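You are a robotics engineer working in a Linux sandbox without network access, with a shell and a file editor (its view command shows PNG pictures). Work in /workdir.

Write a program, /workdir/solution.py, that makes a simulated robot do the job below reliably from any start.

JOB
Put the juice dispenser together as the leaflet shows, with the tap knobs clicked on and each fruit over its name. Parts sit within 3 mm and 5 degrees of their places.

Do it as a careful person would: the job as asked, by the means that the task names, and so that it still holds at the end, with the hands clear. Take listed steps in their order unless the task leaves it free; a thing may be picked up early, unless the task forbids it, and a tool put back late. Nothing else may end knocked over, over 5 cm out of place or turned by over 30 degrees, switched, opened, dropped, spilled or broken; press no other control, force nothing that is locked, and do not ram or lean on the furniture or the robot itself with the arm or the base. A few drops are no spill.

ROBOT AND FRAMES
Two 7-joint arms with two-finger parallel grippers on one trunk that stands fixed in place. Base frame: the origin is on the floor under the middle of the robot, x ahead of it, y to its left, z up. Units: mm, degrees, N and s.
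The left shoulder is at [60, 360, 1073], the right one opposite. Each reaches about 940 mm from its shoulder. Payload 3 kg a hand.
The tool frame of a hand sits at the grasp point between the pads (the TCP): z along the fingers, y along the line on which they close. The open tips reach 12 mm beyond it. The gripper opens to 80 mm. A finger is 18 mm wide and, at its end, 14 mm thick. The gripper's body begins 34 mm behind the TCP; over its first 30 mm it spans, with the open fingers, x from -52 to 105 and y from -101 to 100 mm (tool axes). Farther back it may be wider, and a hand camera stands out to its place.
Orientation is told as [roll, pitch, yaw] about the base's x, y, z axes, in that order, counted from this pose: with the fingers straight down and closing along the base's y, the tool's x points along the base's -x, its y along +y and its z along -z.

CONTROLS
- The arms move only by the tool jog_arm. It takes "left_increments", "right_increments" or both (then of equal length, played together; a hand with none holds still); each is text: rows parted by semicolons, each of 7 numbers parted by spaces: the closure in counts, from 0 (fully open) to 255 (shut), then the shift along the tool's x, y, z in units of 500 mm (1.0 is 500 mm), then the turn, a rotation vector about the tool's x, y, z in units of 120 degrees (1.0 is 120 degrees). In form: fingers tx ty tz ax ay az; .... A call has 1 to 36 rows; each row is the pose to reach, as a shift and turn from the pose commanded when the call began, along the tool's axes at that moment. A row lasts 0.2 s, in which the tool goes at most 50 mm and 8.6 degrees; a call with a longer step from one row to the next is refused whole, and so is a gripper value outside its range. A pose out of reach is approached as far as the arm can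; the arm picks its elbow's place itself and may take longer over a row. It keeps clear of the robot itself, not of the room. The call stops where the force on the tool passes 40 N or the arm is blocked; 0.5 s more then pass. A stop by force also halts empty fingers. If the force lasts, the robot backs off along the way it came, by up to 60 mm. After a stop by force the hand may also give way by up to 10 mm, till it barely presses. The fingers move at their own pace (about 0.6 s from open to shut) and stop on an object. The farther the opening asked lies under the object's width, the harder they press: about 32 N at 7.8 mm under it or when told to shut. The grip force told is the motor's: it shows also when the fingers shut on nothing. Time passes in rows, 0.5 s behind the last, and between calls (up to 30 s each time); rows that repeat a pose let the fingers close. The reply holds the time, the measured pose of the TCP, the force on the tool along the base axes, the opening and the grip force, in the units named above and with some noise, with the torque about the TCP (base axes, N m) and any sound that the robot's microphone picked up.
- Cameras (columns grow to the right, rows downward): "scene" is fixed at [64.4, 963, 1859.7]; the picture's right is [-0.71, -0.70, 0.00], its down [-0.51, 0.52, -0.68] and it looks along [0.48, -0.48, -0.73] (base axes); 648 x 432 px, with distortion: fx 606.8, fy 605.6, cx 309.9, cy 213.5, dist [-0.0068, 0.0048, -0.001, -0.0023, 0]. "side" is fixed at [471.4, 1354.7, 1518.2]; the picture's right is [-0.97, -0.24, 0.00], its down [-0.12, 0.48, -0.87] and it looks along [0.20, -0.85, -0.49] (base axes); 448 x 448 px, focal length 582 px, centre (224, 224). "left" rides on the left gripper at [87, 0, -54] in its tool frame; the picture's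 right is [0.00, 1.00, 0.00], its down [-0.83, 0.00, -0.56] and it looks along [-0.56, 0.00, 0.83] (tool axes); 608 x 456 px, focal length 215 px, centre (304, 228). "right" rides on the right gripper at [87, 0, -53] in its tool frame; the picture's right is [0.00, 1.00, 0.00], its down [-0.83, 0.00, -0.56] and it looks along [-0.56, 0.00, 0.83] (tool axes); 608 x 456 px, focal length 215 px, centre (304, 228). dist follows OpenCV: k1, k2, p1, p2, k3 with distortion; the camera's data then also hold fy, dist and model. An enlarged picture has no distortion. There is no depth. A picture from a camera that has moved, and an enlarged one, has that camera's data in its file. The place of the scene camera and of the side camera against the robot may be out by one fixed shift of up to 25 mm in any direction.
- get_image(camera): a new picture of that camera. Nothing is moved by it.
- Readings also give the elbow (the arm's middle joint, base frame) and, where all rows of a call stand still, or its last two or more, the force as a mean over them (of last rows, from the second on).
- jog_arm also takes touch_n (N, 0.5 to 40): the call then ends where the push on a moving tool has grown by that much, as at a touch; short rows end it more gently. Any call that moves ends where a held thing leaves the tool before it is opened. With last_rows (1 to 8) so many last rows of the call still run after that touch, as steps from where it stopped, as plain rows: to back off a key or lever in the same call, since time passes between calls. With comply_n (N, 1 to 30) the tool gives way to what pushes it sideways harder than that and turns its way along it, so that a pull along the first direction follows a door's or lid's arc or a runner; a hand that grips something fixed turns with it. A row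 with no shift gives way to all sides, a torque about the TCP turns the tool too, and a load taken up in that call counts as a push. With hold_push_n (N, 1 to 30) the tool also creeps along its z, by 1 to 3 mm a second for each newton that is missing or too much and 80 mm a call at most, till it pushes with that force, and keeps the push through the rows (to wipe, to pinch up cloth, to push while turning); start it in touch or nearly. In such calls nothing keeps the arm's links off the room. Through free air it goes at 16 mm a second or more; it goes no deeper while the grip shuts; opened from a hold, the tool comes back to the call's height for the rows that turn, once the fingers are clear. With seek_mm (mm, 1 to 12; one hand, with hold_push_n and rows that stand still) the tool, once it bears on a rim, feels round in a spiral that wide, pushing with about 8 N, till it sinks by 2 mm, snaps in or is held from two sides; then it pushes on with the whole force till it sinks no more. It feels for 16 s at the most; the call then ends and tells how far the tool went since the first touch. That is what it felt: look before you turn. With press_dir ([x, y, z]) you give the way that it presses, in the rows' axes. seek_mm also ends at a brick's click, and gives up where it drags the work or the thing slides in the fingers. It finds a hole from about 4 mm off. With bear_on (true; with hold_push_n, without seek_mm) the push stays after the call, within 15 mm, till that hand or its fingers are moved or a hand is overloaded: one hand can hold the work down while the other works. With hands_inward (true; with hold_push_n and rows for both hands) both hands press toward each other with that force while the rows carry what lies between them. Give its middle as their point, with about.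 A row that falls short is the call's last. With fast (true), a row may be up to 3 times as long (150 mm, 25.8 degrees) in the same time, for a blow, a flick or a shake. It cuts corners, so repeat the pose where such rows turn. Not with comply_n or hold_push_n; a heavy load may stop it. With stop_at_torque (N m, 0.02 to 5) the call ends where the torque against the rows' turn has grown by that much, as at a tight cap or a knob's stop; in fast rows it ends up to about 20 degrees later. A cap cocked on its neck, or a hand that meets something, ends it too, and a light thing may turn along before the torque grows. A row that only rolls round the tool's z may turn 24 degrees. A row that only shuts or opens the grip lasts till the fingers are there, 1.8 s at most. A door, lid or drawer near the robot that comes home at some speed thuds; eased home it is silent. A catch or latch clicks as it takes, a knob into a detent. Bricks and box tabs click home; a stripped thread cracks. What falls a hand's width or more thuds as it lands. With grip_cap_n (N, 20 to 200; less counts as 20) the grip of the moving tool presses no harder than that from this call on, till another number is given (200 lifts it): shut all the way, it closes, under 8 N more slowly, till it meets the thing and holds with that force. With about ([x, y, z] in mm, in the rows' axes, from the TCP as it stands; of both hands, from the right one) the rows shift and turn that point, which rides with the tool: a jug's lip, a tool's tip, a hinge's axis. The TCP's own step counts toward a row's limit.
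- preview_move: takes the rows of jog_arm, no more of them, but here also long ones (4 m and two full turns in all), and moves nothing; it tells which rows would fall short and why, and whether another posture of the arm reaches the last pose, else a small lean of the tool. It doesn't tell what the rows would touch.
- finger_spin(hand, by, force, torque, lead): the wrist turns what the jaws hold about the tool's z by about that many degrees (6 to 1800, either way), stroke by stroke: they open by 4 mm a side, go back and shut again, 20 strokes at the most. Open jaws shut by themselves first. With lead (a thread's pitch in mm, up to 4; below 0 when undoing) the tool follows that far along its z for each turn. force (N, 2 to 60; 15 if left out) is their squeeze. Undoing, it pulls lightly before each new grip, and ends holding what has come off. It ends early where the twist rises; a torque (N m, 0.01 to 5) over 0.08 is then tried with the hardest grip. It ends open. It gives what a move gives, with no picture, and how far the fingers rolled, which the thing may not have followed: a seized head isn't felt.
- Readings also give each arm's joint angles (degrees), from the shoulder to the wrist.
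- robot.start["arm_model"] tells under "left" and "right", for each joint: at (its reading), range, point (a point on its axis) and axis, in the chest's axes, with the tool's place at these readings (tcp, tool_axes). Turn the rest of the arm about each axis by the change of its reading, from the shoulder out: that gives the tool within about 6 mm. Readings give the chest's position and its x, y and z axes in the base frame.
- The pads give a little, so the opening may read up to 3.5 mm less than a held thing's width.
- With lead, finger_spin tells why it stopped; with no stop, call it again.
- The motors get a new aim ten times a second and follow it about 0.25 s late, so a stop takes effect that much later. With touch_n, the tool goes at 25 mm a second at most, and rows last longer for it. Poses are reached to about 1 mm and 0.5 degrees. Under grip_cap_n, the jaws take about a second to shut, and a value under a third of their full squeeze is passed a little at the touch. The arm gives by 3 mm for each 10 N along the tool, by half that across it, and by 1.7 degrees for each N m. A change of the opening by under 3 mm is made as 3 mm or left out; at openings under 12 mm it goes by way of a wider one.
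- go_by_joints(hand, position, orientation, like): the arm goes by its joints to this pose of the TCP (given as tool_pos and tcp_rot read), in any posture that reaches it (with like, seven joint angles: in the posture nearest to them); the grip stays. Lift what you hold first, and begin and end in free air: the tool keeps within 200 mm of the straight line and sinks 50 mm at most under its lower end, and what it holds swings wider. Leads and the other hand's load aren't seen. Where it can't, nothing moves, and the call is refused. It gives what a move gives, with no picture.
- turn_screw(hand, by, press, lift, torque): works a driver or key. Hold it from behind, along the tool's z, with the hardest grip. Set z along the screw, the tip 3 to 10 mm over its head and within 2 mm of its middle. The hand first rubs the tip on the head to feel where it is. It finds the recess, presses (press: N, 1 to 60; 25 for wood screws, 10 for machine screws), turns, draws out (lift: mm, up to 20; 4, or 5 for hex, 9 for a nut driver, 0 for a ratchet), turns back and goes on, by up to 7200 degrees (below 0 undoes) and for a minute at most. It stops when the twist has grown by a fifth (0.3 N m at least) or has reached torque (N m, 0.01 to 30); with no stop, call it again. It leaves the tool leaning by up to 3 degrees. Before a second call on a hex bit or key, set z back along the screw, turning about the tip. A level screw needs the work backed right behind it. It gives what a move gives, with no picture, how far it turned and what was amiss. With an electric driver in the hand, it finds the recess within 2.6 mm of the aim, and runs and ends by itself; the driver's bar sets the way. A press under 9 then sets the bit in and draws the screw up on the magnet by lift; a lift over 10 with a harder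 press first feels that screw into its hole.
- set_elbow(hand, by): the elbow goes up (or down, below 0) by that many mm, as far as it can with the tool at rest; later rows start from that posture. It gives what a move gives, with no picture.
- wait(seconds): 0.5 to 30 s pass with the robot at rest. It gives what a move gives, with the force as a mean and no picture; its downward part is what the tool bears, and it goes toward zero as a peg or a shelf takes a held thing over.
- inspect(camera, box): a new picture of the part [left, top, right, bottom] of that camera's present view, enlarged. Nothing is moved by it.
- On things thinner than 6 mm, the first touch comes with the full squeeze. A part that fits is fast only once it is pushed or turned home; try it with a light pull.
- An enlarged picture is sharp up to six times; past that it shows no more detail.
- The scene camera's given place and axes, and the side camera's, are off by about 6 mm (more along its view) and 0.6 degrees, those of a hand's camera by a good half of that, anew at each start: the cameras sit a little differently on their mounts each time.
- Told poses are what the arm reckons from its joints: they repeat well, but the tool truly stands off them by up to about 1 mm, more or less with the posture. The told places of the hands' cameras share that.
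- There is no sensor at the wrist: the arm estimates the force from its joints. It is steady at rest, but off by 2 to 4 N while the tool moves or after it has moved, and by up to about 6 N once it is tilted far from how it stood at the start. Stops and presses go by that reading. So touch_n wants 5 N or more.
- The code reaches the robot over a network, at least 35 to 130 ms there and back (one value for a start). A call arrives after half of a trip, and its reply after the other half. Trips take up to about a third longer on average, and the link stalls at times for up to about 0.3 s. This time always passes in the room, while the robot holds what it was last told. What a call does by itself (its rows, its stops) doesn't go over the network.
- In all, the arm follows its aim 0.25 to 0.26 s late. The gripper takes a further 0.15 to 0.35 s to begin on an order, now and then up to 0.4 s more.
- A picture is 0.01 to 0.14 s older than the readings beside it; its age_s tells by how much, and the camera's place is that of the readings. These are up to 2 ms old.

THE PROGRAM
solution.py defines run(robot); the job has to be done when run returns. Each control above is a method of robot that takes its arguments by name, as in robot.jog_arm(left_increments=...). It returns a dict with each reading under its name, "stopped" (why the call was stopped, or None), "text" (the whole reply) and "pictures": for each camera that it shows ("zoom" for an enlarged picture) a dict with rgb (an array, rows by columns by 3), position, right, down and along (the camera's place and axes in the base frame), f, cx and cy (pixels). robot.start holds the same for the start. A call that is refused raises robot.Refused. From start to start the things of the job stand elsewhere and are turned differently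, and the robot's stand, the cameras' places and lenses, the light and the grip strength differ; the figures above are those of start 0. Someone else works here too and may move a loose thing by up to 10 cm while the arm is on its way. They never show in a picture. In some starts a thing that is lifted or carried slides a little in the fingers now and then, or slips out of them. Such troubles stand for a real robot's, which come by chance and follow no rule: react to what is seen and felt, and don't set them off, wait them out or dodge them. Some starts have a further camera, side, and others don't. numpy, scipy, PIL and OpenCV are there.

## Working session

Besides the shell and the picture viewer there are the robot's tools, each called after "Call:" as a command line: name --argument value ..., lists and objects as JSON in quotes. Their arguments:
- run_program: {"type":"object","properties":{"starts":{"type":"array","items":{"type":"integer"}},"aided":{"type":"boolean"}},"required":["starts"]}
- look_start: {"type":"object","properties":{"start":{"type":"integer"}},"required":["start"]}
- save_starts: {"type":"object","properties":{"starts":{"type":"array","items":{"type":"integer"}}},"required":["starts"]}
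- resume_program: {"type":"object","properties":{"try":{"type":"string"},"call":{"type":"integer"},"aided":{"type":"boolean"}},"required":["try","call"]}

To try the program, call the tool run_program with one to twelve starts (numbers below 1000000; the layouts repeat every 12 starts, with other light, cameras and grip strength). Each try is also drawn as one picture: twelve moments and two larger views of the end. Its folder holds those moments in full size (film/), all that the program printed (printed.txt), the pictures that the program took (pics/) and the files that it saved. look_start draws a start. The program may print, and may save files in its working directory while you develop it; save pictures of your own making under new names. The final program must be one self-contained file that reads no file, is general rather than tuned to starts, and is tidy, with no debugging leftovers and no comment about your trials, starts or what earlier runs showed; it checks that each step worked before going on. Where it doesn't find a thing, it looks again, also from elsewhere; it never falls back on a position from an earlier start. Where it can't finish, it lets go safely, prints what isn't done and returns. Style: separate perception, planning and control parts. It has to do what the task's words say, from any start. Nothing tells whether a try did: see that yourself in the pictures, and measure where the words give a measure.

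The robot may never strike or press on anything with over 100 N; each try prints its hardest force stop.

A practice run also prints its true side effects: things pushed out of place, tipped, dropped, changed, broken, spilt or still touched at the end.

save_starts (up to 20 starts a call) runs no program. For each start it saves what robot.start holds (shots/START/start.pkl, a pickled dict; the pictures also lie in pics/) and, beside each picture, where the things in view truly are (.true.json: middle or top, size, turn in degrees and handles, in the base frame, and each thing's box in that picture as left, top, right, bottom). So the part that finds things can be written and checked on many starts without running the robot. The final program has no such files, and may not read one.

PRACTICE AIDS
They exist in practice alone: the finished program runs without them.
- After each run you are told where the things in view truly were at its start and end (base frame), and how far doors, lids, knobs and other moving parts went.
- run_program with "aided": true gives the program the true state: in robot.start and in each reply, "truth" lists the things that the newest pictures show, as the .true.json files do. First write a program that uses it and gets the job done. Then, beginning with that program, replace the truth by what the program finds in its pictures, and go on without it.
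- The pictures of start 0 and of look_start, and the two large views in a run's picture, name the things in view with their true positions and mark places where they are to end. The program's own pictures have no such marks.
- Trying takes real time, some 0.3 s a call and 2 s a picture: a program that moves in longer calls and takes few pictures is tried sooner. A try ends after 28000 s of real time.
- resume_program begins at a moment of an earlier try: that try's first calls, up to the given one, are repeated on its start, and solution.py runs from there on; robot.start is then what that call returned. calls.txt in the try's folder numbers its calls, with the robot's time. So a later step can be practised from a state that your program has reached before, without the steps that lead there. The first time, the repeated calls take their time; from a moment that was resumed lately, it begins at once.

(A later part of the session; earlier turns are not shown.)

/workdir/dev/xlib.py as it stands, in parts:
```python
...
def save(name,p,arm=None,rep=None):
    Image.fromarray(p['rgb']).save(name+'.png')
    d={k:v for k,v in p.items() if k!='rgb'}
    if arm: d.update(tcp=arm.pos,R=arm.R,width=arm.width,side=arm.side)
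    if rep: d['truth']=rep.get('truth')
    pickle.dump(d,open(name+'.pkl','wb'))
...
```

```bash
cd /workdir; sed -E 's/ +/ /g; s/\[ /[/g; s/ \]/]/g' runs/008_start2/log.txt | cut -c1-200 | grep -v -E "exact|open|clear"
```

```text
----- seal
l down t 14.6 [592.2 389. 758.6] err [0.2 0. 0.6] [0. 0.5 -0.1] F [0.9 0.9 1.5] w 66.0 g 0.1 
l grip t 17.3 [591.3 389. 758.9] err [-0.7 0. 0.9] [0.2 0.3 0.] F [0.4 0.5 5.2] w 28.6 g 31.0 
l up t 20.3 [593.1 390.4 1020.2] err [1.1 1.4 0.2] [0.1 0.3 0.1] F [1.6 1.8 1.4] w 28.6 g 31.0 
l t 25.8 [775. 68.1 945.] err [0. -3.9 1.] [-0.6 0.3 -0.4] F [-1.2 -6.5 3.3] w 12.6 g 32.9 stopped in row 8 (left hand): the held thing left the tool; the commanded pose is now the measured one ['stop
l push 52 t 28.4 [775. 68. 945.] err [0. -4. 5.] [-0.1 -0.3 -0.3] F [3. -13. 10.] w 12.6 g 33.5 
l push 48 t 29.8 [774.9 68. 945.] err [-0.1 -4. 9.] [-0. -0.5 -0.4] F [2.9 -12. 17.5] w 12.6 g 32.9 
l push 44 t 31.2 [774.9 68. 944.9] err [-0.1 -4. 12.9] [0. -0.8 -0.3] F [3. -11.2 25.] w 12.6 g 32.8 
l push 40 t 32.5 [774.8 68. 944.9] err [-0.2 -4. 16.9] [0. -1. -0.3] F [3.1 -10.4 32.] w 12.6 g 33.1 
 bowl seal [775.0, 83.0, 915.0] -86.0 34 [894.0, 936.0]
l relax t 33.8 [775. 68. 944.9] err [0. -4. 0.] [-0. -0.2 -0.2] F [3.9 -11.9 2.6] w 12.6 g 33.5 
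 bowl seal [775.0, 80.0, 912.0] -87.0 44 [888.0, 936.0]
----- bearing
l down t 47.9 [657.9 463.3 756.8] err [-0.1 0.3 -0.2] [0. -0.1 0.] F [0.9 1.1 0.1] w 29.6 g 0.1 
l grip t 50.2 [657.9 463.3 756.8] err [-0.1 0.3 -0.2] [0.4 0.2 -0.] F [0.5 1.3 0.8] w 12.9 g 32.6 
l up t 53.2 [658.9 462.4 1020.8] err [0.9 -0.6 0.8] [0.4 0.4 0.1] F [0.2 1. 0.3] w 13.3 g 32.6 
l push 20 t 62.0 [774.9 71.5 957.3] err [-0.1 -0.5 0.3] [0.4 0.3 0.] F [0.8 0. 1.] w 13.3 g 33.2 
l push 16 t 63.3 [775.1 71.8 953.7] err [0.1 -0.2 0.7] [0.4 0.3 0.] F [0.1 -0.1 -0.1] w 13.3 g 33.0 
l push 12 t 64.7 [774.8 71.3 950.1] err [-0.2 -0.7 1.1] [0.4 0.2 0.] F [1.4 0.7 2.] w 13.3 g 33.1 
l push 8 t 66.1 [774.6 71.2 948.9] err [-0.4 -0.8 3.9] [0.2 0.1 -0.] F [1.5 1.1 7.5] w 13.3 g 33.0 
l push 4 t 67.5 [774.7 71.2 948.6] err [-0.3 -0.8 7.6] [0.2 -0.1 -0.] F [1.1 1.9 11.8] w 13.3 g 33.6 
l push 0 t 68.8 [775. 71.5 948.2] err [0. -0.5 11.2] [-0. -0.3 -0.1] F [2.5 1.6 18.1] w 13.3 g 32.7 
l push -4 t 70.2 [775. 71.6 947.8] err [0. -0.4 14.8] [-0.1 -0.4 -0.1] F [1.7 2.6 25.] w 13.3 g 32.8 
l push -8 t 71.6 [774.7 71.2 947.5] err [-0.3 -0.8 18.5] [-0.2 -0.5 -0.] F [1.5 3.4 30.3] w 13.3 g 33.3 
 bowl seal [775.0, 80.0, 914.0] -88.0 34 [893.0, 934.0]
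 paddle bearing [775.0, 71.0, 939.0] -127.0 1 [931.0, 947.0]
l relax t 72.8 [774.8 71.2 947.5] err [-0.2 -0.8 0.] [0.2 0.3 0.] F [4.8 -2.3 0.7] w 13.3 g 33.9 
 bowl seal [774.0, 79.0, 913.0] -87.0 39 [890.0, 936.0]
 paddle bearing [775.0, 71.0, 939.0] -127.0 1 [931.0, 947.0]
----- bowl
l down t 84.6 [850.1 297.4 860.3] err [0.1 -0.6 0.3] [-0. 0.1 0.2] F [0.9 1.1 1.1] w 24.1 g 0.1 
l grip t 86.6 [850. 297.5 860.4] err [0. -0.5 0.4] [-0.3 0.1 0.1] F [0.8 0.9 0.9] w 2.7 g 32.9 
l up t 89.4 [850.8 298. 1080.3] err [0.8 0. 0.3] [-0.2 0.1 0.1] F [-0.1 1.3 -2.6] w 2.7 g 33.3 
l push 34 t 97.6 [777.1 134. 1025.7] err [-0.1 1.7 1.7] [-0.1 -0. 0.1] F [-0.9 1.2 -1.3] w 2.7 g 32.6 ['stops so far: 1, the hardest at 45 N']
l push 30 t 99.0 [777.5 134.1 1023.2] err [0.3 1.8 3.2] [-0.3 0.1 -0.1] F [-1.9 1.3 2.2] w 2.7 g 32.9 ['stops so far: 1, the hardest at 45 N']
l push 26 t 100.4 [777.4 134.1 1022.8] err [0.2 1.8 6.8] [-0.3 0.1 -0.1] F [-2.2 3.5 8.3] w 2.7 g 33.0 ['stops so far: 1, the hardest at 45 N']
l push 22 t 101.8 [777.6 134.8 1022.] err [0.4 2.5 10.] [-0.4 0.1 -0.1] F [-3.3 5.3 13.4] w 2.7 g 32.8 ['stops so far: 1, the hardest at 45 N']
l push 18 t 103.2 [777.3 135.8 1020.9] err [0.1 3.5 12.9] [-0.7 -0. -0.1] F [-4.2 7.1 18.3] w 2.7 g 32.8 ['stops so far: 1, the hardest at 45 N']
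l push 14 t 104.5 [778. 136.1 1020.] err [0.8 3.8 16.] [-0.6 -0.1 -0.2] F [-4.5 9.1 22.9] w 2.7 g 32.6 ['stops so far: 1, the hardest at 45 N']
l push 10 t 105.9 [778.4 136.5 1019.1] err [1.2 4.2 19.1] [-0.7 -0.4 0.] F [-2.7 11.3 27.6] w 2.7 g 33.2 ['stops so far: 1, the hardest at 45 N']
 bowl seal [774.0, 79.0, 911.0] -88.0 42 [886.0, 936.0]
 paddle bearing [775.0, 72.0, 939.0] -126.0 1 [931.0, 947.0]
 dispenser bowl [753.0, 78.0, 968.0] -90.0 3 [901.0, 1036.0]
l relax t 107.2 [776.8 132.7 1021.1] err [1.8 2.7 2.] [0.5 -0.8 0.5] F [1.4 4.3 -0.7] w 2.7 g 32.4 ['stops so far: 1, the hardest at 45 N']
 bowl seal [773.0, 79.0, 913.0] -91.0 40 [887.0, 938.0]
 paddle bearing [775.0, 72.0, 939.0] -128.0 6 [930.0, 948.0]
 dispenser bowl [752.0, 68.0, 932.0] -95.0 0 [870.0, 995.0]
l t 112.0 [755. 131.4 1091.6] err [0. 1.4 1.6] [-0.1 -0.3 0.2] F [0.4 1.4 0.6] w 23.8 g 0.1 ['stops so far: 1, the hardest at 45 N']
----- paddle
l t 114.3 [702.1 396.5 1000.2] err [0.1 0.5 0.2] [-0.3 0.1 -0.2] F [0.5 0.2 0.5] w 23.8 g 0.0 ['stops so far: 1, the hardest at 45 N']
l t 115.9 [702.3 395.7 886.6] err [0.3 -0.3 -0.4] [-0. -0. -0.1] F [1.1 0.4 1.2] w 29.9 g 0.0 ['stops so far: 1, the hardest at 45 N']
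l down t 118.8 [702.5 396. 837.7] err [0.5 0. 0.7] [-0. -0. -0.1] F [0. 0.9 1.9] w 29.9 g 0.0 ['stops so far: 1, the hardest at 45 N']
l grip t 120.8 [702.5 396. 837.7] err [0.5 0. 0.7] [-0. -0. -0.1] F [-0.3 0.9 2.] w 12.9 g 32.5 ['stops so far: 1, the hardest at 45 N']
l t 122.3 [702.5 396.2 877.4] err [0.5 0.2 0.4] [0. 0.1 -0.1] F [0.3 1.4 0.2] w 12.9 g 33.1 ['stops so far: 1, the hardest at 45 N']
l up t 124.1 [702.2 397.2 1111.1] err [0.2 1.2 1.1] [0. 0.1 -0.1] F [0.4 1.2 -0.3] w 12.9 g 33.0 ['stops so far: 1, the hardest at 45 N']
l t 127.3 [775.7 73.7 1111.2] err [0.7 1.7 1.2] [-0.2 0.2 0.1] F [1.5 0.1 1.2] w 12.9 g 33.2 ['stops so far: 1, the hardest at 45 N']
l t 129.4 [775.8 72.4 1043.1] err [0.8 0.4 1.1] [-0.2 0.2 0.1] F [1.2 1.5 0.8] w 12.9 g 32.8 ['stops so far: 1, the hardest at 45 N']
l t 131.7 [775.2 71.7 1018.1] err [0.2 -0.3 3.1] [0.2 -0.3 0.1] F [0.2 1.3 6.9] w 12.9 g 33.4 ['stops so far: 1, the hardest at 45 N']
l push 24 t 134.4 [775.8 71.8 1017.2] err [0.8 -0.2 6.2] [-0.1 -0.4 -0.1] F [1.4 1.3 15.3] w 12.9 g 33.1 ['stops so far: 1, the hardest at 45 N']
l push 20 t 135.7 [775.5 71.8 1016.5] err [0.5 -0.2 9.5] [-0.2 -0.6 -0.2] F [2. 1.1 20.2] w 12.9 g 32.9 ['stops so far: 1, the hardest at 45 N']
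l push 16 t 137.1 [775.9 71.6 1016.] err [0.9 -0.4 13.] [-0.2 -0.8 -0.2] F [2.4 1.2 26.] w 12.9 g 33.4 ['stops so far: 1, the hardest at 45 N']
l push 12 t 138.5 [777.4 72.9 1005.9] err [2.4 0.9 6.9] [0.1 -0.6 -0.2] F [5.3 1.7 18.] w 12.9 g 33.1 ['stops so far: 1, the hardest at 45 N']
l push 8 t 139.8 [777. 72.1 1004.7] err [2. 0.1 9.7] [0.1 -0.8 -0.2] F [5.4 2.4 22.] w 12.9 g 33.4 ['stops so far: 1, the hardest at 45 N']
l push 4 t 141.2 [776.3 71.4 1003.] err [1.3 -0.6 12.] [0.2 -0.9 0.2] F [4.1 0.4 25.6] w 12.9 g 33.5 ['stops so far: 1, the hardest at 45 N']
l push 0 t 142.6 [776.5 70.9 1002.6] err [1.5 -1.1 15.6] [0.1 -0.9 0.1] F [2.7 0.3 31.7] w 12.9 g 33.3 ['stops so far: 1, the hardest at 45 N']
 bowl seal [771.0, 78.0, 912.0] -92.0 42 [883.0, 940.0]
 paddle bearing [775.0, 73.0, 938.0] -135.0 12 [929.0, 948.0]
 dispenser bowl [752.0, 68.0, 932.0] -95.0 0 [870.0, 995.0]
 stirring paddle [775.0, 73.0, 957.0] -103.0 4 [904.0, 1010.0]
l relax t 143.8 [776.5 71. 1002.6] err [1.5 -1. 0.] [0.2 -0.5 -0.1] F [4.6 -2.1 6.6] w 12.9 g 33.1 ['stops so far: 1, the hardest at 45 N']
 bowl seal [771.0, 78.0, 912.0] -92.0 42 [883.0, 941.0]
 paddle bearing [775.0, 73.0, 938.0] -136.0 13 [928.0, 948.0]
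 dispenser bowl [752.0, 68.0, 932.0] -95.0 0 [870.0, 995.0]
 stirring paddle [775.0, 73.0, 957.0] -102.0 4 [904.0, 1010.0]
l t 149.0 [755.1 72.3 1086.5] err [0.1 0.3 -3.5] [-0.1 -0.1 -0.] F [1. 0.5 1.5] w 29.9 g 0.0 ['stops so far: 1, the hardest at 45 N']
----- piston
l t 151.1 [712.8 305. 1000.2] err [-0.2 0. 0.2] [-0.1 0.2 -0.3] F [0.8 0.6 1.2] w 29.9 g 0.0 ['stops so far: 1, the hardest at 45 N']
l t 152.8 [712.4 305. 836.5] err [-0.6 0. 0.5] [-0.1 0.3 -0.2] F [0.3 0.8 0.8] w 34.0 g 0.0 ['stops so far: 1, the hardest at 45 N']
l down t 155.8 [713. 305.6 785.4] err [0. 0.6 -0.6] [0.2 -0.1 -0.1] F [0.3 0.5 1.7] w 34.0 g 0.6 ['stops so far: 1, the hardest at 45 N']
l grip t 157.8 [713. 304.7 785.2] err [0. -0.3 -0.8] [0.2 -0.1 -0.2] F [0.6 -0.9 1.] w 32.0 g 32.8 ['stops so far: 1, the hardest at 45 N']
l t 159.0 [713.1 304.7 785.3] err [0.1 -0.3 -40.7] [0.2 0.3 -0.] F [3.5 -0.6 1.] w 32.0 g 33.4 stopped in row 4 (left hand): the force on the tool passed its limit at 59 N (the readings are from after
l up t 159.9 [713.1 304.7 785.3] err [1.000e-01 -3.000e-01 -2.347e+02] [0. 0.1 -0.] F [2.7 1. 0.9] w 32.0 g 32.6 stopped in row 2 (left hand): the force on the tool passed its limit at 52 N (the readi
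l t 161.1 [713.2 304.5 785.1] err [3.320e+01 2.325e+02 -2.000e-01] [1.1 0.3 0.5] F [-0.3 3.6 1.3] w 32.0 g 33.3 stopped in row 2 (left hand): the force on the tool passed its limit at 45 N (the readin
l t 162.2 [713.2 304.5 785.1] err [33.2 232.5 -180.9] [0. 0.1 -0.] F [3.3 3.5 1.4] w 32.0 g 32.9 stopped in row 3 (left hand): the force on the tool passed its limit at 48 N (the readings are from aft
l push -143 t 165.0 [713.1 304.5 785.2] err [-0.1 0. 4.] [0. 0. 0.] F [1.6 5.1 6.2] w 32.0 g 32.4 ['stops so far: 6, the hardest at 59 N']
l push -147 t 166.6 [713.1 304.5 785.2] err [-0.1 0. 8.] [-0. -0.2 -0.1] F [-0.2 6. 15.5] w 32.0 g 33.3 ['stops so far: 6, the hardest at 59 N']
l push -151 t 168.2 [713.1 304.5 785.2] err [-0.1 0. 12.] [0.1 -0.3 -0.1] F [-1.7 7. 24.1] w 32.0 g 33.0 ['stops so far: 6, the hardest at 59 N']
l push -155 t 169.8 [713. 304.5 785.2] err [-0.2 0. 16.] [0.1 -0.5 -0.1] F [-2.6 7.7 32.6] w 32.0 g 33.3 ['stops so far: 6, the hardest at 59 N']
 bowl seal [771.0, 78.0, 912.0] -92.0 42 [883.0, 941.0]
 paddle bearing [775.0, 73.0, 938.0] -136.0 13 [928.0, 948.0]
 dispenser bowl [752.0, 68.0, 932.0] -95.0 0 [870.0, 995.0]
 stirring paddle [775.0, 73.0, 957.0] -102.0 4 [904.0, 1010.0]
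l relax t 170.9 [713.1 304.4 785.] err [3.310e+01 2.324e+02 -2.000e-01] [0.6 -0.5 0.1] F [-2.6 3.7 1.7] w 32.0 g 33.1 stopped in row 2 (left hand): the force on the tool passed its limit at 45 N (the 
 bowl seal [771.0, 78.0, 912.0] -92.0 42 [883.0, 941.0]
 paddle bearing [775.0, 73.0, 938.0] -136.0 13 [928.0, 948.0]
 dispenser bowl [752.0, 68.0, 932.0] -95.0 0 [870.0, 995.0]
 stirring paddle [775.0, 73.0, 957.0] -102.0 4 [904.0, 1010.0]
l t 176.9 [660.8 72.3 1090.4] err [0.8 0.3 0.4] [-0. 0. -0.1] F [0.9 0.8 0.7] w 34.0 g 0.0 ['stops so far: 7, the hardest at 59 N']
----- knob
l t 179.9 [707.7 203.4 1000.5] err [-1. 0. 0.5] [-0.4 0.2 -0.2] F [-0.4 -0.6 1.1] w 34.0 g 0.0 ['stops so far: 7, the hardest at 59 N']
l t 182.6 [708.2 203.3 812.] err [-0.5 -0.1 0.] [0. -0.1 0.4] F [0.8 -0.2 0.5] w 40.1 g 0.0 ['stops so far: 7, the hardest at 59 N']
l down t 185.4 [707. 202.1 801.7] err [-1.8 -1.3 39.7] [0. -0.1 0.4] F [-0.4 0.6 0.2] w 40.1 g 0.0 ['left hand out of reach, approached as far as the arm can: row 2 (row 2: joint 2, 7 at its end (1 is
l grip t 187.6 [707. 202.2 801.7] err [0. 0.1 0.] [0. 0. 0.] F [-0.3 0.8 0.] w 0.0 g 25.9 ['stops so far: 7, the hardest at 59 N']
l t 189.0 [706.6 201.8 842.] err [-0.4 -0.3 0.3] [-0. 0.1 -0.] F [-0.4 0.5 -0.1] w 0.0 g 25.4 ['stops so far: 7, the hardest at 59 N']
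l up t 190.4 [708.9 202.7 1020.2] err [0.1 -0.7 0.2] [0.1 0.1 -0.] F [0.9 1. 0.4] w 0.0 g 25.5 ['stops so far: 7, the hardest at 59 N']
l t 193.9 [679.7 72.3 1019.2] err [-0.3 0.3 -0.8] [0. 0.2 -0.1] F [0.4 0.7 0.7] w 0.0 g 25.7 ['stops so far: 7, the hardest at 59 N']
l t 196.4 [680.2 71.4 965.8] err [0.2 -0.6 -0.2] [0. 0.2 -0.1] F [-0.3 1.9 1.2] w 0.0 g 25.7 ['stops so far: 7, the hardest at 59 N']
l push 16 t 199.1 [679.9 72.2 962.2] err [-0.1 0.2 0.2] [0. 0.2 -0.1] F [0.9 -0.3 1.1] w 0.0 g 26.4 ['stops so far: 7, the hardest at 59 N']
l push 12 t 200.4 [680. 72.3 958.1] err [0. 0.3 0.1] [0. 0.2 -0.1] F [0.6 0.3 1.3] w 0.0 g 25.6 ['stops so far: 7, the hardest at 59 N']
l push 8 t 201.8 [680. 72.3 954.1] err [0. 0.3 0.1] [0. 0.2 -0.1] F [0.4 0.9 0.2] w 0.0 g 25.7 ['stops so far: 7, the hardest at 59 N']
l push 4 t 203.2 [680.1 72.7 950.2] err [0.1 0.7 0.2] [0. 0.2 -0.1] F [0.7 1. 1.3] w 0.0 g 25.2 ['stops so far: 7, the hardest at 59 N']
l push 0 t 204.6 [679.8 72.3 945.7] err [-0.2 0.3 -0.3] [0. 0.2 -0.1] F [0.3 0.2 0.4] w 0.0 g 25.6 ['stops so far: 7, the hardest at 59 N']
l push -4 t 206.0 [679.9 72.4 942.2] err [-0.1 0.4 0.2] [0. 0.2 -0.1] F [1.3 1.8 1.4] w 0.0 g 25.7 ['stops so far: 7, the hardest at 59 N']
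l push -8 t 207.3 [679.4 72. 938.1] err [-0.6 0. 0.1] [0. 0.2 -0.1] F [0.5 0.4 1.2] w 0.0 g 26.3 ['stops so far: 7, the hardest at 59 N']
l push -12 t 208.7 [679.5 72.5 933.9] err [-0.5 0.5 -0.1] [0. 0.2 -0.1] F [0.7 0.1 1.8] w 0.0 g 25.2 ['stops so far: 7, the hardest at 59 N']
l push -16 t 210.1 [679.5 72.6 930.4] err [-0.5 0.6 0.4] [0. 0.2 -0.1] F [0. 0.1 1.7] w 0.0 g 25.6 ['stops so far: 7, the hardest at 59 N']
l push -20 t 211.5 [679.2 72.8 929.] err [-0.8 0.8 3.] [0. 0.2 -0.1] F [-0.8 2.5 9.2] w 0.0 g 25.4 ['stops so far: 7, the hardest at 59 N']
l push -24 t 212.8 [678.2 71.9 928.1] err [-1.8 -0.1 6.1] [0. 0.2 -0.1] F [-4.6 3.9 14.5] w 0.0 g 26.1 ['stops so far: 7, the hardest at 59 N']
l push -28 t 214.3 [678.2 71.6 925.9] err [-1.8 -0.4 7.9] [0.2 -0.1 -0.] F [-3.7 3.9 16.6] w 0.0 g 25.1 ['stops so far: 7, the hardest at 59 N']
l push -32 t 215.7 [676.7 71.4 924.7] err [-3.3 -0.6 10.7] [0.3 -0. 0.] F [-9.8 7.2 24.7] w 0.0 g 25.6 ['stops so far: 7, the hardest at 59 N']
l push -36 t 217.1 [674.3 71. 922.6] err [-5.7 -1. 12.6] [0.3 0.1 0.2] F [-17.7 8.5 28.] w 0.0 g 25.4 ['stops so far: 7, the hardest at 59 N']
 bowl seal [769.0, 78.0, 916.0] -85.0 29 [892.0, 939.0]
 paddle bearing [775.0, 73.0, 938.0] -136.0 12 [928.0, 948.0]
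 dispenser bowl [740.0, 67.0, 945.0] -94.0 15 [861.0, 1028.0]
 stirring paddle [776.0, 70.0, 963.0] -92.0 8 [907.0, 1019.0]
l relax t 218.3 [678.8 71.5 926.3] err [-1.2 -0.5 3.7] [0. -0.2 0.1] F [-1.5 2.5 8.] w 0.0 g 25.8 ['stops so far: 7, the hardest at 59 N']
 bowl seal [770.0, 78.0, 913.0] -87.0 37 [886.0, 941.0]
 paddle bearing [775.0, 73.0, 938.0] -136.0 12 [928.0, 948.0]
 dispenser bowl [753.0, 70.0, 932.0] -92.0 0 [870.0, 995.0]
 stirring paddle [777.0, 73.0, 958.0] -92.0 9 [901.0, 1014.0]
l t 225.1 [659.1 71.7 1090.] err [-0.9 -0.3 0.] [0.1 -0.2 0.1] F [0. 0.9 0.] w 40.1 g 0.0 ['stops so far: 7, the hardest at 59 N']
----- lid
l t 227.9 [848.2 424.1 999.] err [0.2 0.1 -1.] [-0.2 0.3 0.] F [0. 0.3 0.7] w 40.1 g 0.1 ['stops so far: 7, the hardest at 59 N']
l t 229.7 [848. 424.3 819.4] err [0. 0.3 -0.6] [-0.1 0.2 0.2] F [0.5 0.6 1.5] w 43.9 g 0.0 ['stops so far: 7, the hardest at 59 N']
l down t 232.7 [848.4 424.3 769.8] err [0.4 0.3 -0.2] [0.2 -0. -0.2] F [0.1 0.7 2.5] w 43.9 g 0.1 ['stops so far: 7, the hardest at 59 N']
l grip t 234.6 [848.4 424.4 769.8] err [0.4 0.4 -0.2] [0.2 -0. -0.2] F [0.5 0.8 2.8] w 29.2 g 33.2 ['stops so far: 7, the hardest at 59 N']
l t 236.1 [848.2 423.7 810.2] err [0.2 -0.3 0.2] [0.2 -0. -0.2] F [0.8 0.4 0.1] w 29.2 g 32.7 ['stops so far: 7, the hardest at 59 N']
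l up t 237.8 [847.6 423.2 1080.6] err [-0.4 -0.8 0.6] [0.2 0.1 -0.2] F [1. 1.7 -0.8] w 29.2 g 33.2 ['stops so far: 7, the hardest at 59 N']
l t 240.3 [773.6 71.7 1079.4] err [-1.4 -0.3 -0.6] [0.2 -0.1 0.1] F [0.6 1.8 1.] w 29.2 g 33.0 ['stops so far: 7, the hardest at 59 N']
l t 242.0 [773.8 71.1 1032.6] err [-1.2 -0.9 -1.4] [0.1 -0.2 0.1] F [0.6 1. 0.5] w 29.2 g 32.9 ['stops so far: 7, the hardest at 59 N']
l push 12 t 244.6 [774.7 72.3 1030.5] err [-0.3 0.3 0.5] [0.1 -0.2 0.1] F [1.7 1.4 0.8] w 29.2 g 32.9 ['stops so far: 7, the hardest at 59 N']
l push 8 t 246.0 [774.5 71.9 1028.7] err [-0.5 -0.1 2.7] [0. -0.2 0.] F [0.4 0.1 4.] w 29.2 g 32.8 ['stops so far: 7, the hardest at 59 N']
l push 4 t 247.4 [774.4 71.6 1026.7] err [-0.6 -0.4 4.7] [-0. -0.3 -0.1] F [-0.3 0.1 6.9] w 29.2 g 32.8 ['stops so far: 7, the hardest at 59 N']
l push 0 t 248.8 [773.9 71.2 1025.9] err [-1.1 -0.8 7.9] [-0.3 -0.3 -0.2] F [1.9 -0.4 12.4] w 29.2 g 33.1 ['stops so far: 7, the hardest at 59 N']
l push -4 t 250.2 [773.9 71.1 1025.4] err [-1.1 -0.9 11.4] [-0.4 -0.6 -0.2] F [1.6 -0.8 18.7] w 29.2 g 32.9 ['stops so far: 7, the hardest at 59 N']
l push -8 t 251.6 [773.9 70.8 1024.7] err [-1.1 -1.2 14.7] [-0.4 -0.7 -0.3] F [2.2 -0.9 23.6] w 29.2 g 33.1 ['stops so far: 7, the hardest at 59 N']
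l push -12 t 252.9 [773.7 70.6 1022.9] err [-1.3 -1.4 16.9] [-0.3 -0.5 -0.3] F [1.7 0. 29.4] w 29.6 g 33.6 ['stops so far: 7, the hardest at 59 N']
 bowl seal [771.0, 77.0, 911.0] -89.0 40 [882.0, 940.0]
 paddle bearing [776.0, 73.0, 938.0] -136.0 8 [929.0, 947.0]
 dispenser bowl [752.0, 70.0, 932.0] -92.0 0 [870.0, 995.0]
 stirring paddle [778.0, 72.0, 951.0] -93.0 10 [893.0, 1009.0]
 bowl lid [774.0, 71.0, 1010.0] -120.0 6 [987.0, 1034.0]
l relax t 254.2 [774.3 72.8 1023.2] err [-0.7 0.8 0.3] [0.1 -0. -0.3] F [-0.1 0.2 0.9] w 29.6 g 33.2 ['stops so far: 7, the hardest at 59 N']
 bowl seal [771.0, 76.0, 912.0] -88.0 39 [883.0, 940.0]
 paddle bearing [776.0, 73.0, 938.0] -136.0 8 [929.0, 947.0]
 dispenser bowl [751.0, 72.0, 932.0] -91.0 0 [870.0, 995.0]
 stirring paddle [778.0, 71.0, 953.0] -92.0 11 [894.0, 1011.0]
 bowl lid [775.0, 73.0, 1011.0] -120.0 7 [987.0, 1036.0]
l t 259.0 [754.6 72.5 1090.7] err [-0.4 0.5 0.7] [0.1 -0. -0.3] F [0.5 0.6 0.3] w 44.5 g 0.0 ['stops so far: 7, the hardest at 59 N']
----- lime
l t 261.0 [756.6 304.5 999.6] err [-0.4 -0.5 -0.4] [0. -0. -0.2] F [-0.3 0.2 1.1] w 44.5 g 0.1 ['stops so far: 7, the hardest at 59 N']
l t 262.8 [756.8 305. 842.4] err [-0.2 0. -0.6] [0. -0. -0.2] F [0.7 1.1 0.5] w 48.6 g 0.1 ['stops so far: 7, the hardest at 59 N']
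l down t 265.7 [756.3 304.6 793.7] err [-0.7 -0.4 0.7] [-0. 0. 0.3] F [0.7 -0.3 1.6] w 48.6 g 0.0 ['stops so far: 7, the hardest at 59 N']
l grip t 267.7 [756.3 304.6 793.5] err [-0.7 -0.4 0.5] [-0. 0. 0.3] F [1.2 0.3 1.6] w 33.7 g 32.3 ['stops so far: 7, the hardest at 59 N']
l t 269.1 [756.6 304.6 832.9] err [-0.4 -0.4 -0.1] [0. -0. 0.4] F [1. 1.7 0.4] w 33.7 g 33.5 ['stops so far: 7, the hardest at 59 N']
l up t 270.9 [756.8 305.7 1080.] err [-0.2 0.7 0.] [0.1 0.1 0.4] F [0.6 1.1 0.1] w 33.7 g 33.1 ['stops so far: 7, the hardest at 59 N']
l t 272.9 [776.1 72.6 1081.3] err [1.1 0.6 1.3] [-0.2 0.1 0.2] F [0.4 2.1 -0.1] w 33.7 g 33.4 ['stops so far: 7, the hardest at 59 N']
l t 274.2 [776.1 72.1 1065.2] err [1.1 0.1 1.2] [-0.3 0.1 0.3] F [0.1 0.1 1.6] w 33.7 g 33.1 ['stops so far: 7, the hardest at 59 N']
l push 22 t 276.8 [774.9 71.5 1060.] err [-0.1 -0.5 0.] [0.1 -0.3 -0.2] F [0.7 1.3 0.8] w 33.7 g 32.6 ['stops so far: 7, the hardest at 59 N']
l push 18 t 278.2 [774.6 72.4 1055.4] err [-0.4 0.4 -0.6] [0.1 -0.3 -0.3] F [0.9 0.7 1.1] w 33.7 g 32.7 ['stops so far: 7, the hardest at 59 N']
l push 14 t 279.6 [774.6 72.4 1052.] err [-0.4 0.4 0.] [0.1 -0.3 -0.2] F [1.6 0.5 2.9] w 33.7 g 33.4 ['stops so far: 7, the hardest at 59 N']
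l push 10 t 281.0 [774.2 71.6 1050.7] err [-0.8 -0.4 2.7] [-0. -0.5 -0.3] F [2.1 0.8 7.1] w 33.7 g 33.0 ['stops so far: 7, the hardest at 59 N']
l push 6 t 282.3 [774.6 71.6 1049.] err [-0.4 -0.4 5.] [-0.2 -0.8 -0.4] F [0.6 0.4 9.3] w 33.7 g 33.3 ['stops so far: 7, the hardest at 59 N']
l push 2 t 283.7 [774.8 72.1 1044.2] err [-0.2 0.1 4.2] [-0.1 -0.7 -0.3] F [0.6 1. 9.3] w 33.7 g 32.9 ['stops so far: 7, the hardest at 59 N']
l push -2 t 285.1 [774.9 71.5 1043.9] err [-0.1 -0.5 7.9] [-0.1 -0.6 -0.4] F [-0.7 0.1 14.5] w 33.7 g 32.8 ['stops so far: 7, the hardest at 59 N']
l push -6 t 286.5 [774.3 71.7 1043.2] err [-0.7 -0.3 11.2] [-0.3 -0.8 -0.4] F [-0.4 0.4 19.3] w 33.7 g 32.7 ['stops so far: 7, the hardest at 59 N']
l push -10 t 287.8 [774.1 71.2 1042.] err [-0.9 -0.8 14.] [-0.3 -1.1 -0.4] F [0. 1.2 23.1] w 33.7 g 33.5 ['stops so far: 7, the hardest at 59 N']
l push -14 t 289.2 [774.1 71. 1041.6] err [-0.9 -1. 17.6] [-0.2 -0.9 -0.5] F [3.1 0.1 29.1] w 33.7 g 32.9 ['stops so far: 7, the hardest at 59 N']
 bowl seal [771.0, 76.0, 912.0] -86.0 36 [884.0, 939.0]
 paddle bearing [777.0, 72.0, 938.0] -135.0 16 [928.0, 948.0]
 dispenser bowl [751.0, 72.0, 933.0] -91.0 0 [870.0, 995.0]
 stirring paddle [781.0, 69.0, 951.0] -91.0 15 [890.0, 1012.0]
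 bowl lid [776.0, 71.0, 1009.0] -120.0 4 [987.0, 1031.0]
l relax t 290.6 [774.3 71.7 1042.] err [-0.7 -0.3 0.4] [0.1 -0. -0.4] F [-0.3 0.3 3.] w 33.7 g 33.3 ['stops so far: 7, the hardest at 59 N']
 bowl seal [771.0, 76.0, 912.0] -86.0 36 [885.0, 939.0]
 paddle bearing [777.0, 71.0, 938.0] -134.0 17 [928.0, 948.0]
 dispenser bowl [751.0, 72.0, 932.0] -91.0 0 [870.0, 995.0]
 stirring paddle [781.0, 69.0, 952.0] -90.0 15 [891.0, 1013.0]
 bowl lid [775.0, 71.0, 1010.0] -120.0 5 [987.0, 1032.0]
l t 295.2 [754.2 72.2 1089.4] err [-0.8 0.2 -0.6] [0.1 -0. 0.1] F [0.9 0.3 1.8] w 47.6 g 0.0 ['stops so far: 7, the hardest at 59 N']
l t 297.3 [600.9 250.7 1100.6] err [0.9 0.7 0.6] [-0. -0.1 -0.] F [0.6 0.8 1.1] w 47.6 g 0.0 ['stops so far: 7, the hardest at 59 N']
```

```bash
cd /workdir; sed -E 's/ +/ /g; s/\[ /[/g; s/ \]/]/g' runs/008_start4/log.txt | cut -c1-200 | sed -n 1,34p; python3 - <<'EOF'
from PIL import Image
fs=[f'runs/008_start{s}/{n}.png' for s in (2,4) for n in ('seal_held','seal_above','seal_in','seal_scene')]
M=Image.new('RGB',(1600,600))
for k,f in enumerate(fs): M.paste(Image.open(f).resize((400,300)),(k%4*400,k//4*300))
M.save('/tmp/m.png')
EOF
```

```text
----- seal
l exact t 10.8 [615. 379.7 808.7] err [0. -0.3 0.7] [0.1 0. 0.1] F [0.2 0.4 0.4] w 66.0 g 0.0 
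l down t 12.8 [614.8 379.7 758.2] err [-0.2 -0.3 0.2] [0.1 0. 0.1] F [-0.2 1.2 -0.2] w 66.0 g 0.0 
l grip t 14.8 [614.6 379.7 758.6] err [-0.4 -0.3 0.6] [0.1 0. 0.1] F [-0.8 1.8 0.8] w 48.3 g 1.4 
l up t 18.0 [614.5 380.2 1020.5] err [-0.5 0.2 0.5] [0.1 -0. -0.] F [-0.5 -0.4 -0.5] w 48.3 g 0.9 
l exact t 24.2 [775.5 71.9 943.9] err [0.5 -0.1 -0.1] [-0. -0.1 -0.2] F [-0.2 0.1 2.2] w 53.6 g 35.4 
l push 52 t 25.9 [775.5 72. 939.8] err [0.5 0. -0.2] [-0. -0.1 -0.2] F [1.2 0.8 2.4] w 53.6 g 35.4 
l push 48 t 27.3 [775.7 72.4 936.5] err [0.7 0.4 0.5] [-0. -0.1 -0.2] F [0.7 1.7 2.8] w 53.6 g 35.7 
l push 44 t 28.7 [775.2 72.4 934.9] err [0.2 0.4 2.9] [-0.1 -0.2 -0.2] F [0.2 2.3 4.8] w 53.6 g 36.0 
l push 40 t 30.1 [775.3 72. 933.2] err [0.3 0. 5.2] [-0.1 -0.1 0.3] F [-1.3 1.4 10.1] w 53.6 g 36.2 
l push 36 t 31.5 [775.3 71.9 931.9] err [0.3 -0.1 7.9] [-0.1 -0.2 0.3] F [-1.5 1.2 14.1] w 53.6 g 35.9 
l push 32 t 33.0 [775.6 71.7 929.4] err [0.6 -0.3 9.4] [-0.1 -0.2 0.4] F [-1.2 0.9 15.8] w 53.6 g 36.0 
l push 28 t 34.4 [775.4 71.9 928.6] err [0.4 -0.1 12.6] [-0.2 -0.5 0.4] F [-2.3 1.9 20.8] w 53.6 g 35.8 
l push 24 t 35.8 [775.4 72. 928.3] err [0.4 0. 16.3] [-0.2 -0.7 0.4] F [-3.4 2.8 26.9] w 53.6 g 36.1 
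 bowl seal [775.0, 72.0, 912.0] -110.0 9 [902.0, 922.0]
l relax t 37.1 [775.5 72. 928.3] err [0.5 0. 0.] [-0.1 0. 0.3] F [1.5 -1.2 1.9] w 53.6 g 36.0 
l open t 39.1 [774.5 71.9 928.4] err [-0.5 -0.1 0.1] [-0.1 0. 0.3] F [-1.5 -0.4 1.2] w 65.6 g 0.0 
l clear t 40.9 [757.9 77.5 976.4] err [-0.5 -0.5 0.4] [-0.1 0. 0.4] F [-1.4 -1.6 0.5] w 65.6 g 0.1 
 bowl seal [775.0, 72.0, 912.0] -109.0 9 [902.0, 922.0]
----- bearing
l exact t 48.7 [744.9 506.9 806.9] err [0.9 -0.1 -0.1] [0.1 0.2 -0.3] F [0.3 0.4 0.] w 29.6 g 0.1 
l down t 50.2 [743.6 507.1 776.3] err [-0.4 0.1 19.3] [0. 0.3 -0.3] F [1.5 -1.5 -0.5] w 29.6 g 0.1 stopped in row 5 (left hand): the force on the tool passed its limit at 40 N (the readings are from a
l grip t 52.2 [744.1 507. 776.4] err [0.5 -0.1 0.1] [0.1 -0.1 0.] F [1.1 -1.3 -0.5] w 0.0 g 28.3 ['stops so far: 1, the hardest at 40 N']
l t 53.6 [744.1 507.2 816.1] err [0.5 0.1 -0.2] [0.1 -0.1 0.] F [-0.7 -0.2 0.4] w 0.0 g 27.7 ['stops so far: 1, the hardest at 40 N']
l up t 55.2 [743.8 507.5 1019.5] err [-0.2 0.5 -0.5] [0. 0. 0.] F [-1. 1.5 -1.] w 0.0 g 28.4 ['stops so far: 1, the hardest at 40 N']
l t 58.1 [776.2 71.7 1018.8] err [1.2 -0.3 -1.2] [0.2 0.1 0.4] F [-2.3 0.4 1.3] w 0.0 g 27.8 ['stops so far: 1, the hardest at 40 N']
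l t 59.9 [775.8 72.1 960.2] err [0.8 0.1 -0.8] [-0.1 0. 0.3] F [-0.6 -0.2 0.8] w 0.0 g 27.9 ['stops so far: 1, the hardest at 40 N']
l exact t 60.9 [774.9 72.2 961.4] err [-0.1 0.2 0.4] [-0. -0.1 -0.2] F [-0.1 0.1 1.5] w 0.0 g 27.4 ['stops so far: 1, the hardest at 40 N']
l push 20 t 62.6 [774.9 72.3 957.4] err [-0.1 0.3 0.4] [-0.1 0. -0.2] F [-0.7 -0.3 1.4] w 0.0 g 28.4 ['stops so far: 1, the hardest at 40 N']
l push 16 t 64.0 [775. 72.4 953.4] err [0. 0.4 0.4] [-0.1 0. -0.2] F [0. -1.1 0.9] w 0.0 g 27.9 ['stops so far: 1, the hardest at 40 N']
l push 12 t 65.4 [775. 72.5 950.2] err [0. 0.5 1.2] [-0. -0.1 -0.2] F [0.4 -1.6 1.9] w 0.0 g 28.4 ['stops so far: 1, the hardest at 40 N']
l push 8 t 66.8 [775. 72.5 950.1] err [0. 0.5 5.1] [-0.1 -0.3 -0.2] F [-0.7 -0.6 8.7] w 0.0 g 28.0 ['stops so far: 1, the hardest at 40 N']
l push 4 t 68.2 [774.9 72.6 950.1] err [-0.1 0.6 9.1] [-0.2 -0.5 -0.2] F [-2.3 0.5 14.9] w 0.0 g 28.0 ['stops so far: 1, the hardest at 40 N']
l push 0 t 69.6 [774.9 72.6 950.1] err [-0.1 0.6 13.1] [-0.2 -0.6 -0.2] F [-3.7 1.5 21.1] w 0.0 g 28.6 ['stops so far: 1, the hardest at 40 N']
```

View /tmp/m.png

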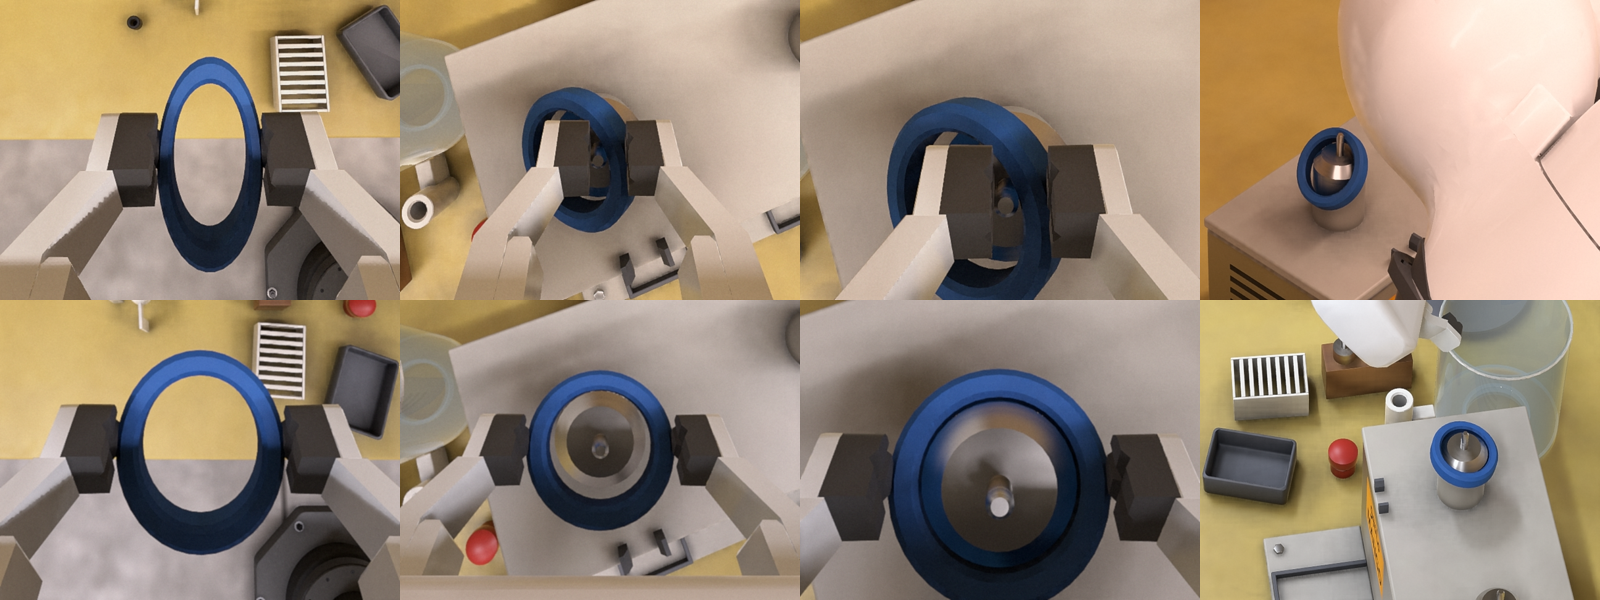

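```bash
cd /workdir; cat > mont.py <<'EOF'
import sys
from PIL import Image
out=sys.argv[1]; n=int(sys.argv[2]); fs=sys.argv[3:]
ims=[Image.open(f).convert('RGB') for f in fs]
w=max(i.width for i in ims);h=max(i.height for i in ims)
M=Image.new('RGB',(w*n,h*((len(ims)+n-1)//n)))
for k,i in enumerate(ims): M.paste(i,((k%n)*w,(k//n)*h))
M.thumbnail((1600,1300))
M.save(out)
EOF
python3 mont.py /tmp/m.png 3 runs/004_start0/{b_post,f_post,e_bearing}.png runs/007_start2/{bearing_below,paddle_below,seal_below}.png; sed -E 's/ +/ /g; s/\[ /[/g; s/ \]/]/g; s/\[.stops so.*//; s/ t [0-9.]+//' runs/008_start4/log.txt | cut -c1-130 | sed -n '/- lid/,$p' | grep -E "push|lid"
```

```text
----- lid
l push 12 [775. 72.2 1030.1] err [0. 0.2 0.1] [0.1 0.1 -0.2] F [-1.1 2.7 -0.8] w 28.7 g 36.2 
l push 8 [774.9 71.2 1026.4] err [-0.1 -0.8 0.4] [0.1 -0. -0.2] F [-1.2 1. -0.3] w 28.7 g 36.6 
l push 4 [774.4 71.8 1022.6] err [-0.6 -0.2 0.6] [0.1 0.1 -0.2] F [-0.8 -0.6 1.1] w 28.7 g 36.0 
l push 0 [774.4 72.1 1018.5] err [-0.6 0.1 0.5] [0. 0.1 -0.2] F [-2.4 0.6 -0.2] w 28.7 g 35.5 
l push -4 [774.4 72. 1018.2] err [-0.6 0. 4.2] [0. 0. -0.2] F [-2.1 0.9 5.9] w 28.7 g 35.7 
l push -8 [774.4 72. 1018.2] err [-0.6 0. 8.2] [0. 0. -0.2] F [-1.5 1.5 12.7] w 28.7 g 36.3 
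l push -12 [774.4 72. 1018.2] err [-0.6 0. 12.2] [0. -0.2 -0.2] F [-1.2 2.2 19.4] w 28.7 g 35.6 
l push -16 [774.4 72. 1018.2] err [-0.6 0. 16.2] [-0.1 -0.4 -0.3] F [-0.9 2.7 26.1] w 28.7 g 36.0 
 bowl lid [775.0, 72.0, 1004.0] -112.0 0 [988.0, 1021.0]
 bowl lid [775.0, 72.0, 1004.0] -112.0 0 [988.0, 1021.0]
l push 22 [775.5 72.2 1059.9] err [0.5 0.2 -0.1] [0.2 0. 0.2] F [-0.2 -0.5 1.1] w 33.7 g 36.3 
l push 18 [775.5 72. 1056.4] err [0.5 0. 0.4] [0.2 -0.1 0.2] F [-1. 0. 1.4] w 33.7 g 36.0 
l push 14 [775.5 71.8 1052.] err [0.5 -0.2 0.] [0.2 -0.1 0.2] F [-0.9 0.4 -0.2] w 33.7 g 36.2 
l push 10 [775.5 71.8 1047.9] err [0.5 -0.2 -0.1] [0.2 -0.1 0.2] F [0.8 0.1 0.2] w 33.7 g 36.0 
l push 6 [775.7 72.1 1043.9] err [0.7 0.1 -0.1] [0.2 -0.1 0.2] F [-0.3 0.1 0.8] w 33.7 g 35.6 
l push 2 [775.6 71.9 1039.7] err [0.6 -0.1 -0.3] [0.2 -0.1 0.2] F [1. -0.7 0.5] w 33.7 g 36.4 
l push -2 [775.7 71.8 1037.4] err [0.7 -0.2 1.4] [0.2 -0.1 0.1] F [0.9 0.6 3.3] w 33.7 g 36.4 
l push -6 [774.7 72. 1037.5] err [-0.3 0. 5.5] [0.1 -0.2 0.2] F [0.6 0.5 10.4] w 33.7 g 36.2 
l push -10 [774.6 72. 1037.5] err [-0.4 0. 9.5] [0.1 -0.3 -0.3] F [0.9 0.8 17.3] w 33.7 g 36.2 
l push -14 [774.6 72. 1037.5] err [-0.4 0. 13.5] [0. -0.4 -0.3] F [1. 1.8 24.2] w 33.7 g 35.9 
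l push -18 [774.6 72. 1037.4] err [-0.4 0. 17.4] [-0.1 -0.7 -0.3] F [0.8 2.8 30.6] w 33.7 g 36.3 
 bowl lid [776.0, 72.0, 1004.0] -112.0 0 [988.0, 1021.0]
 bowl lid [775.0, 72.0, 1004.0] -112.0 0 [988.0, 1021.0]
```

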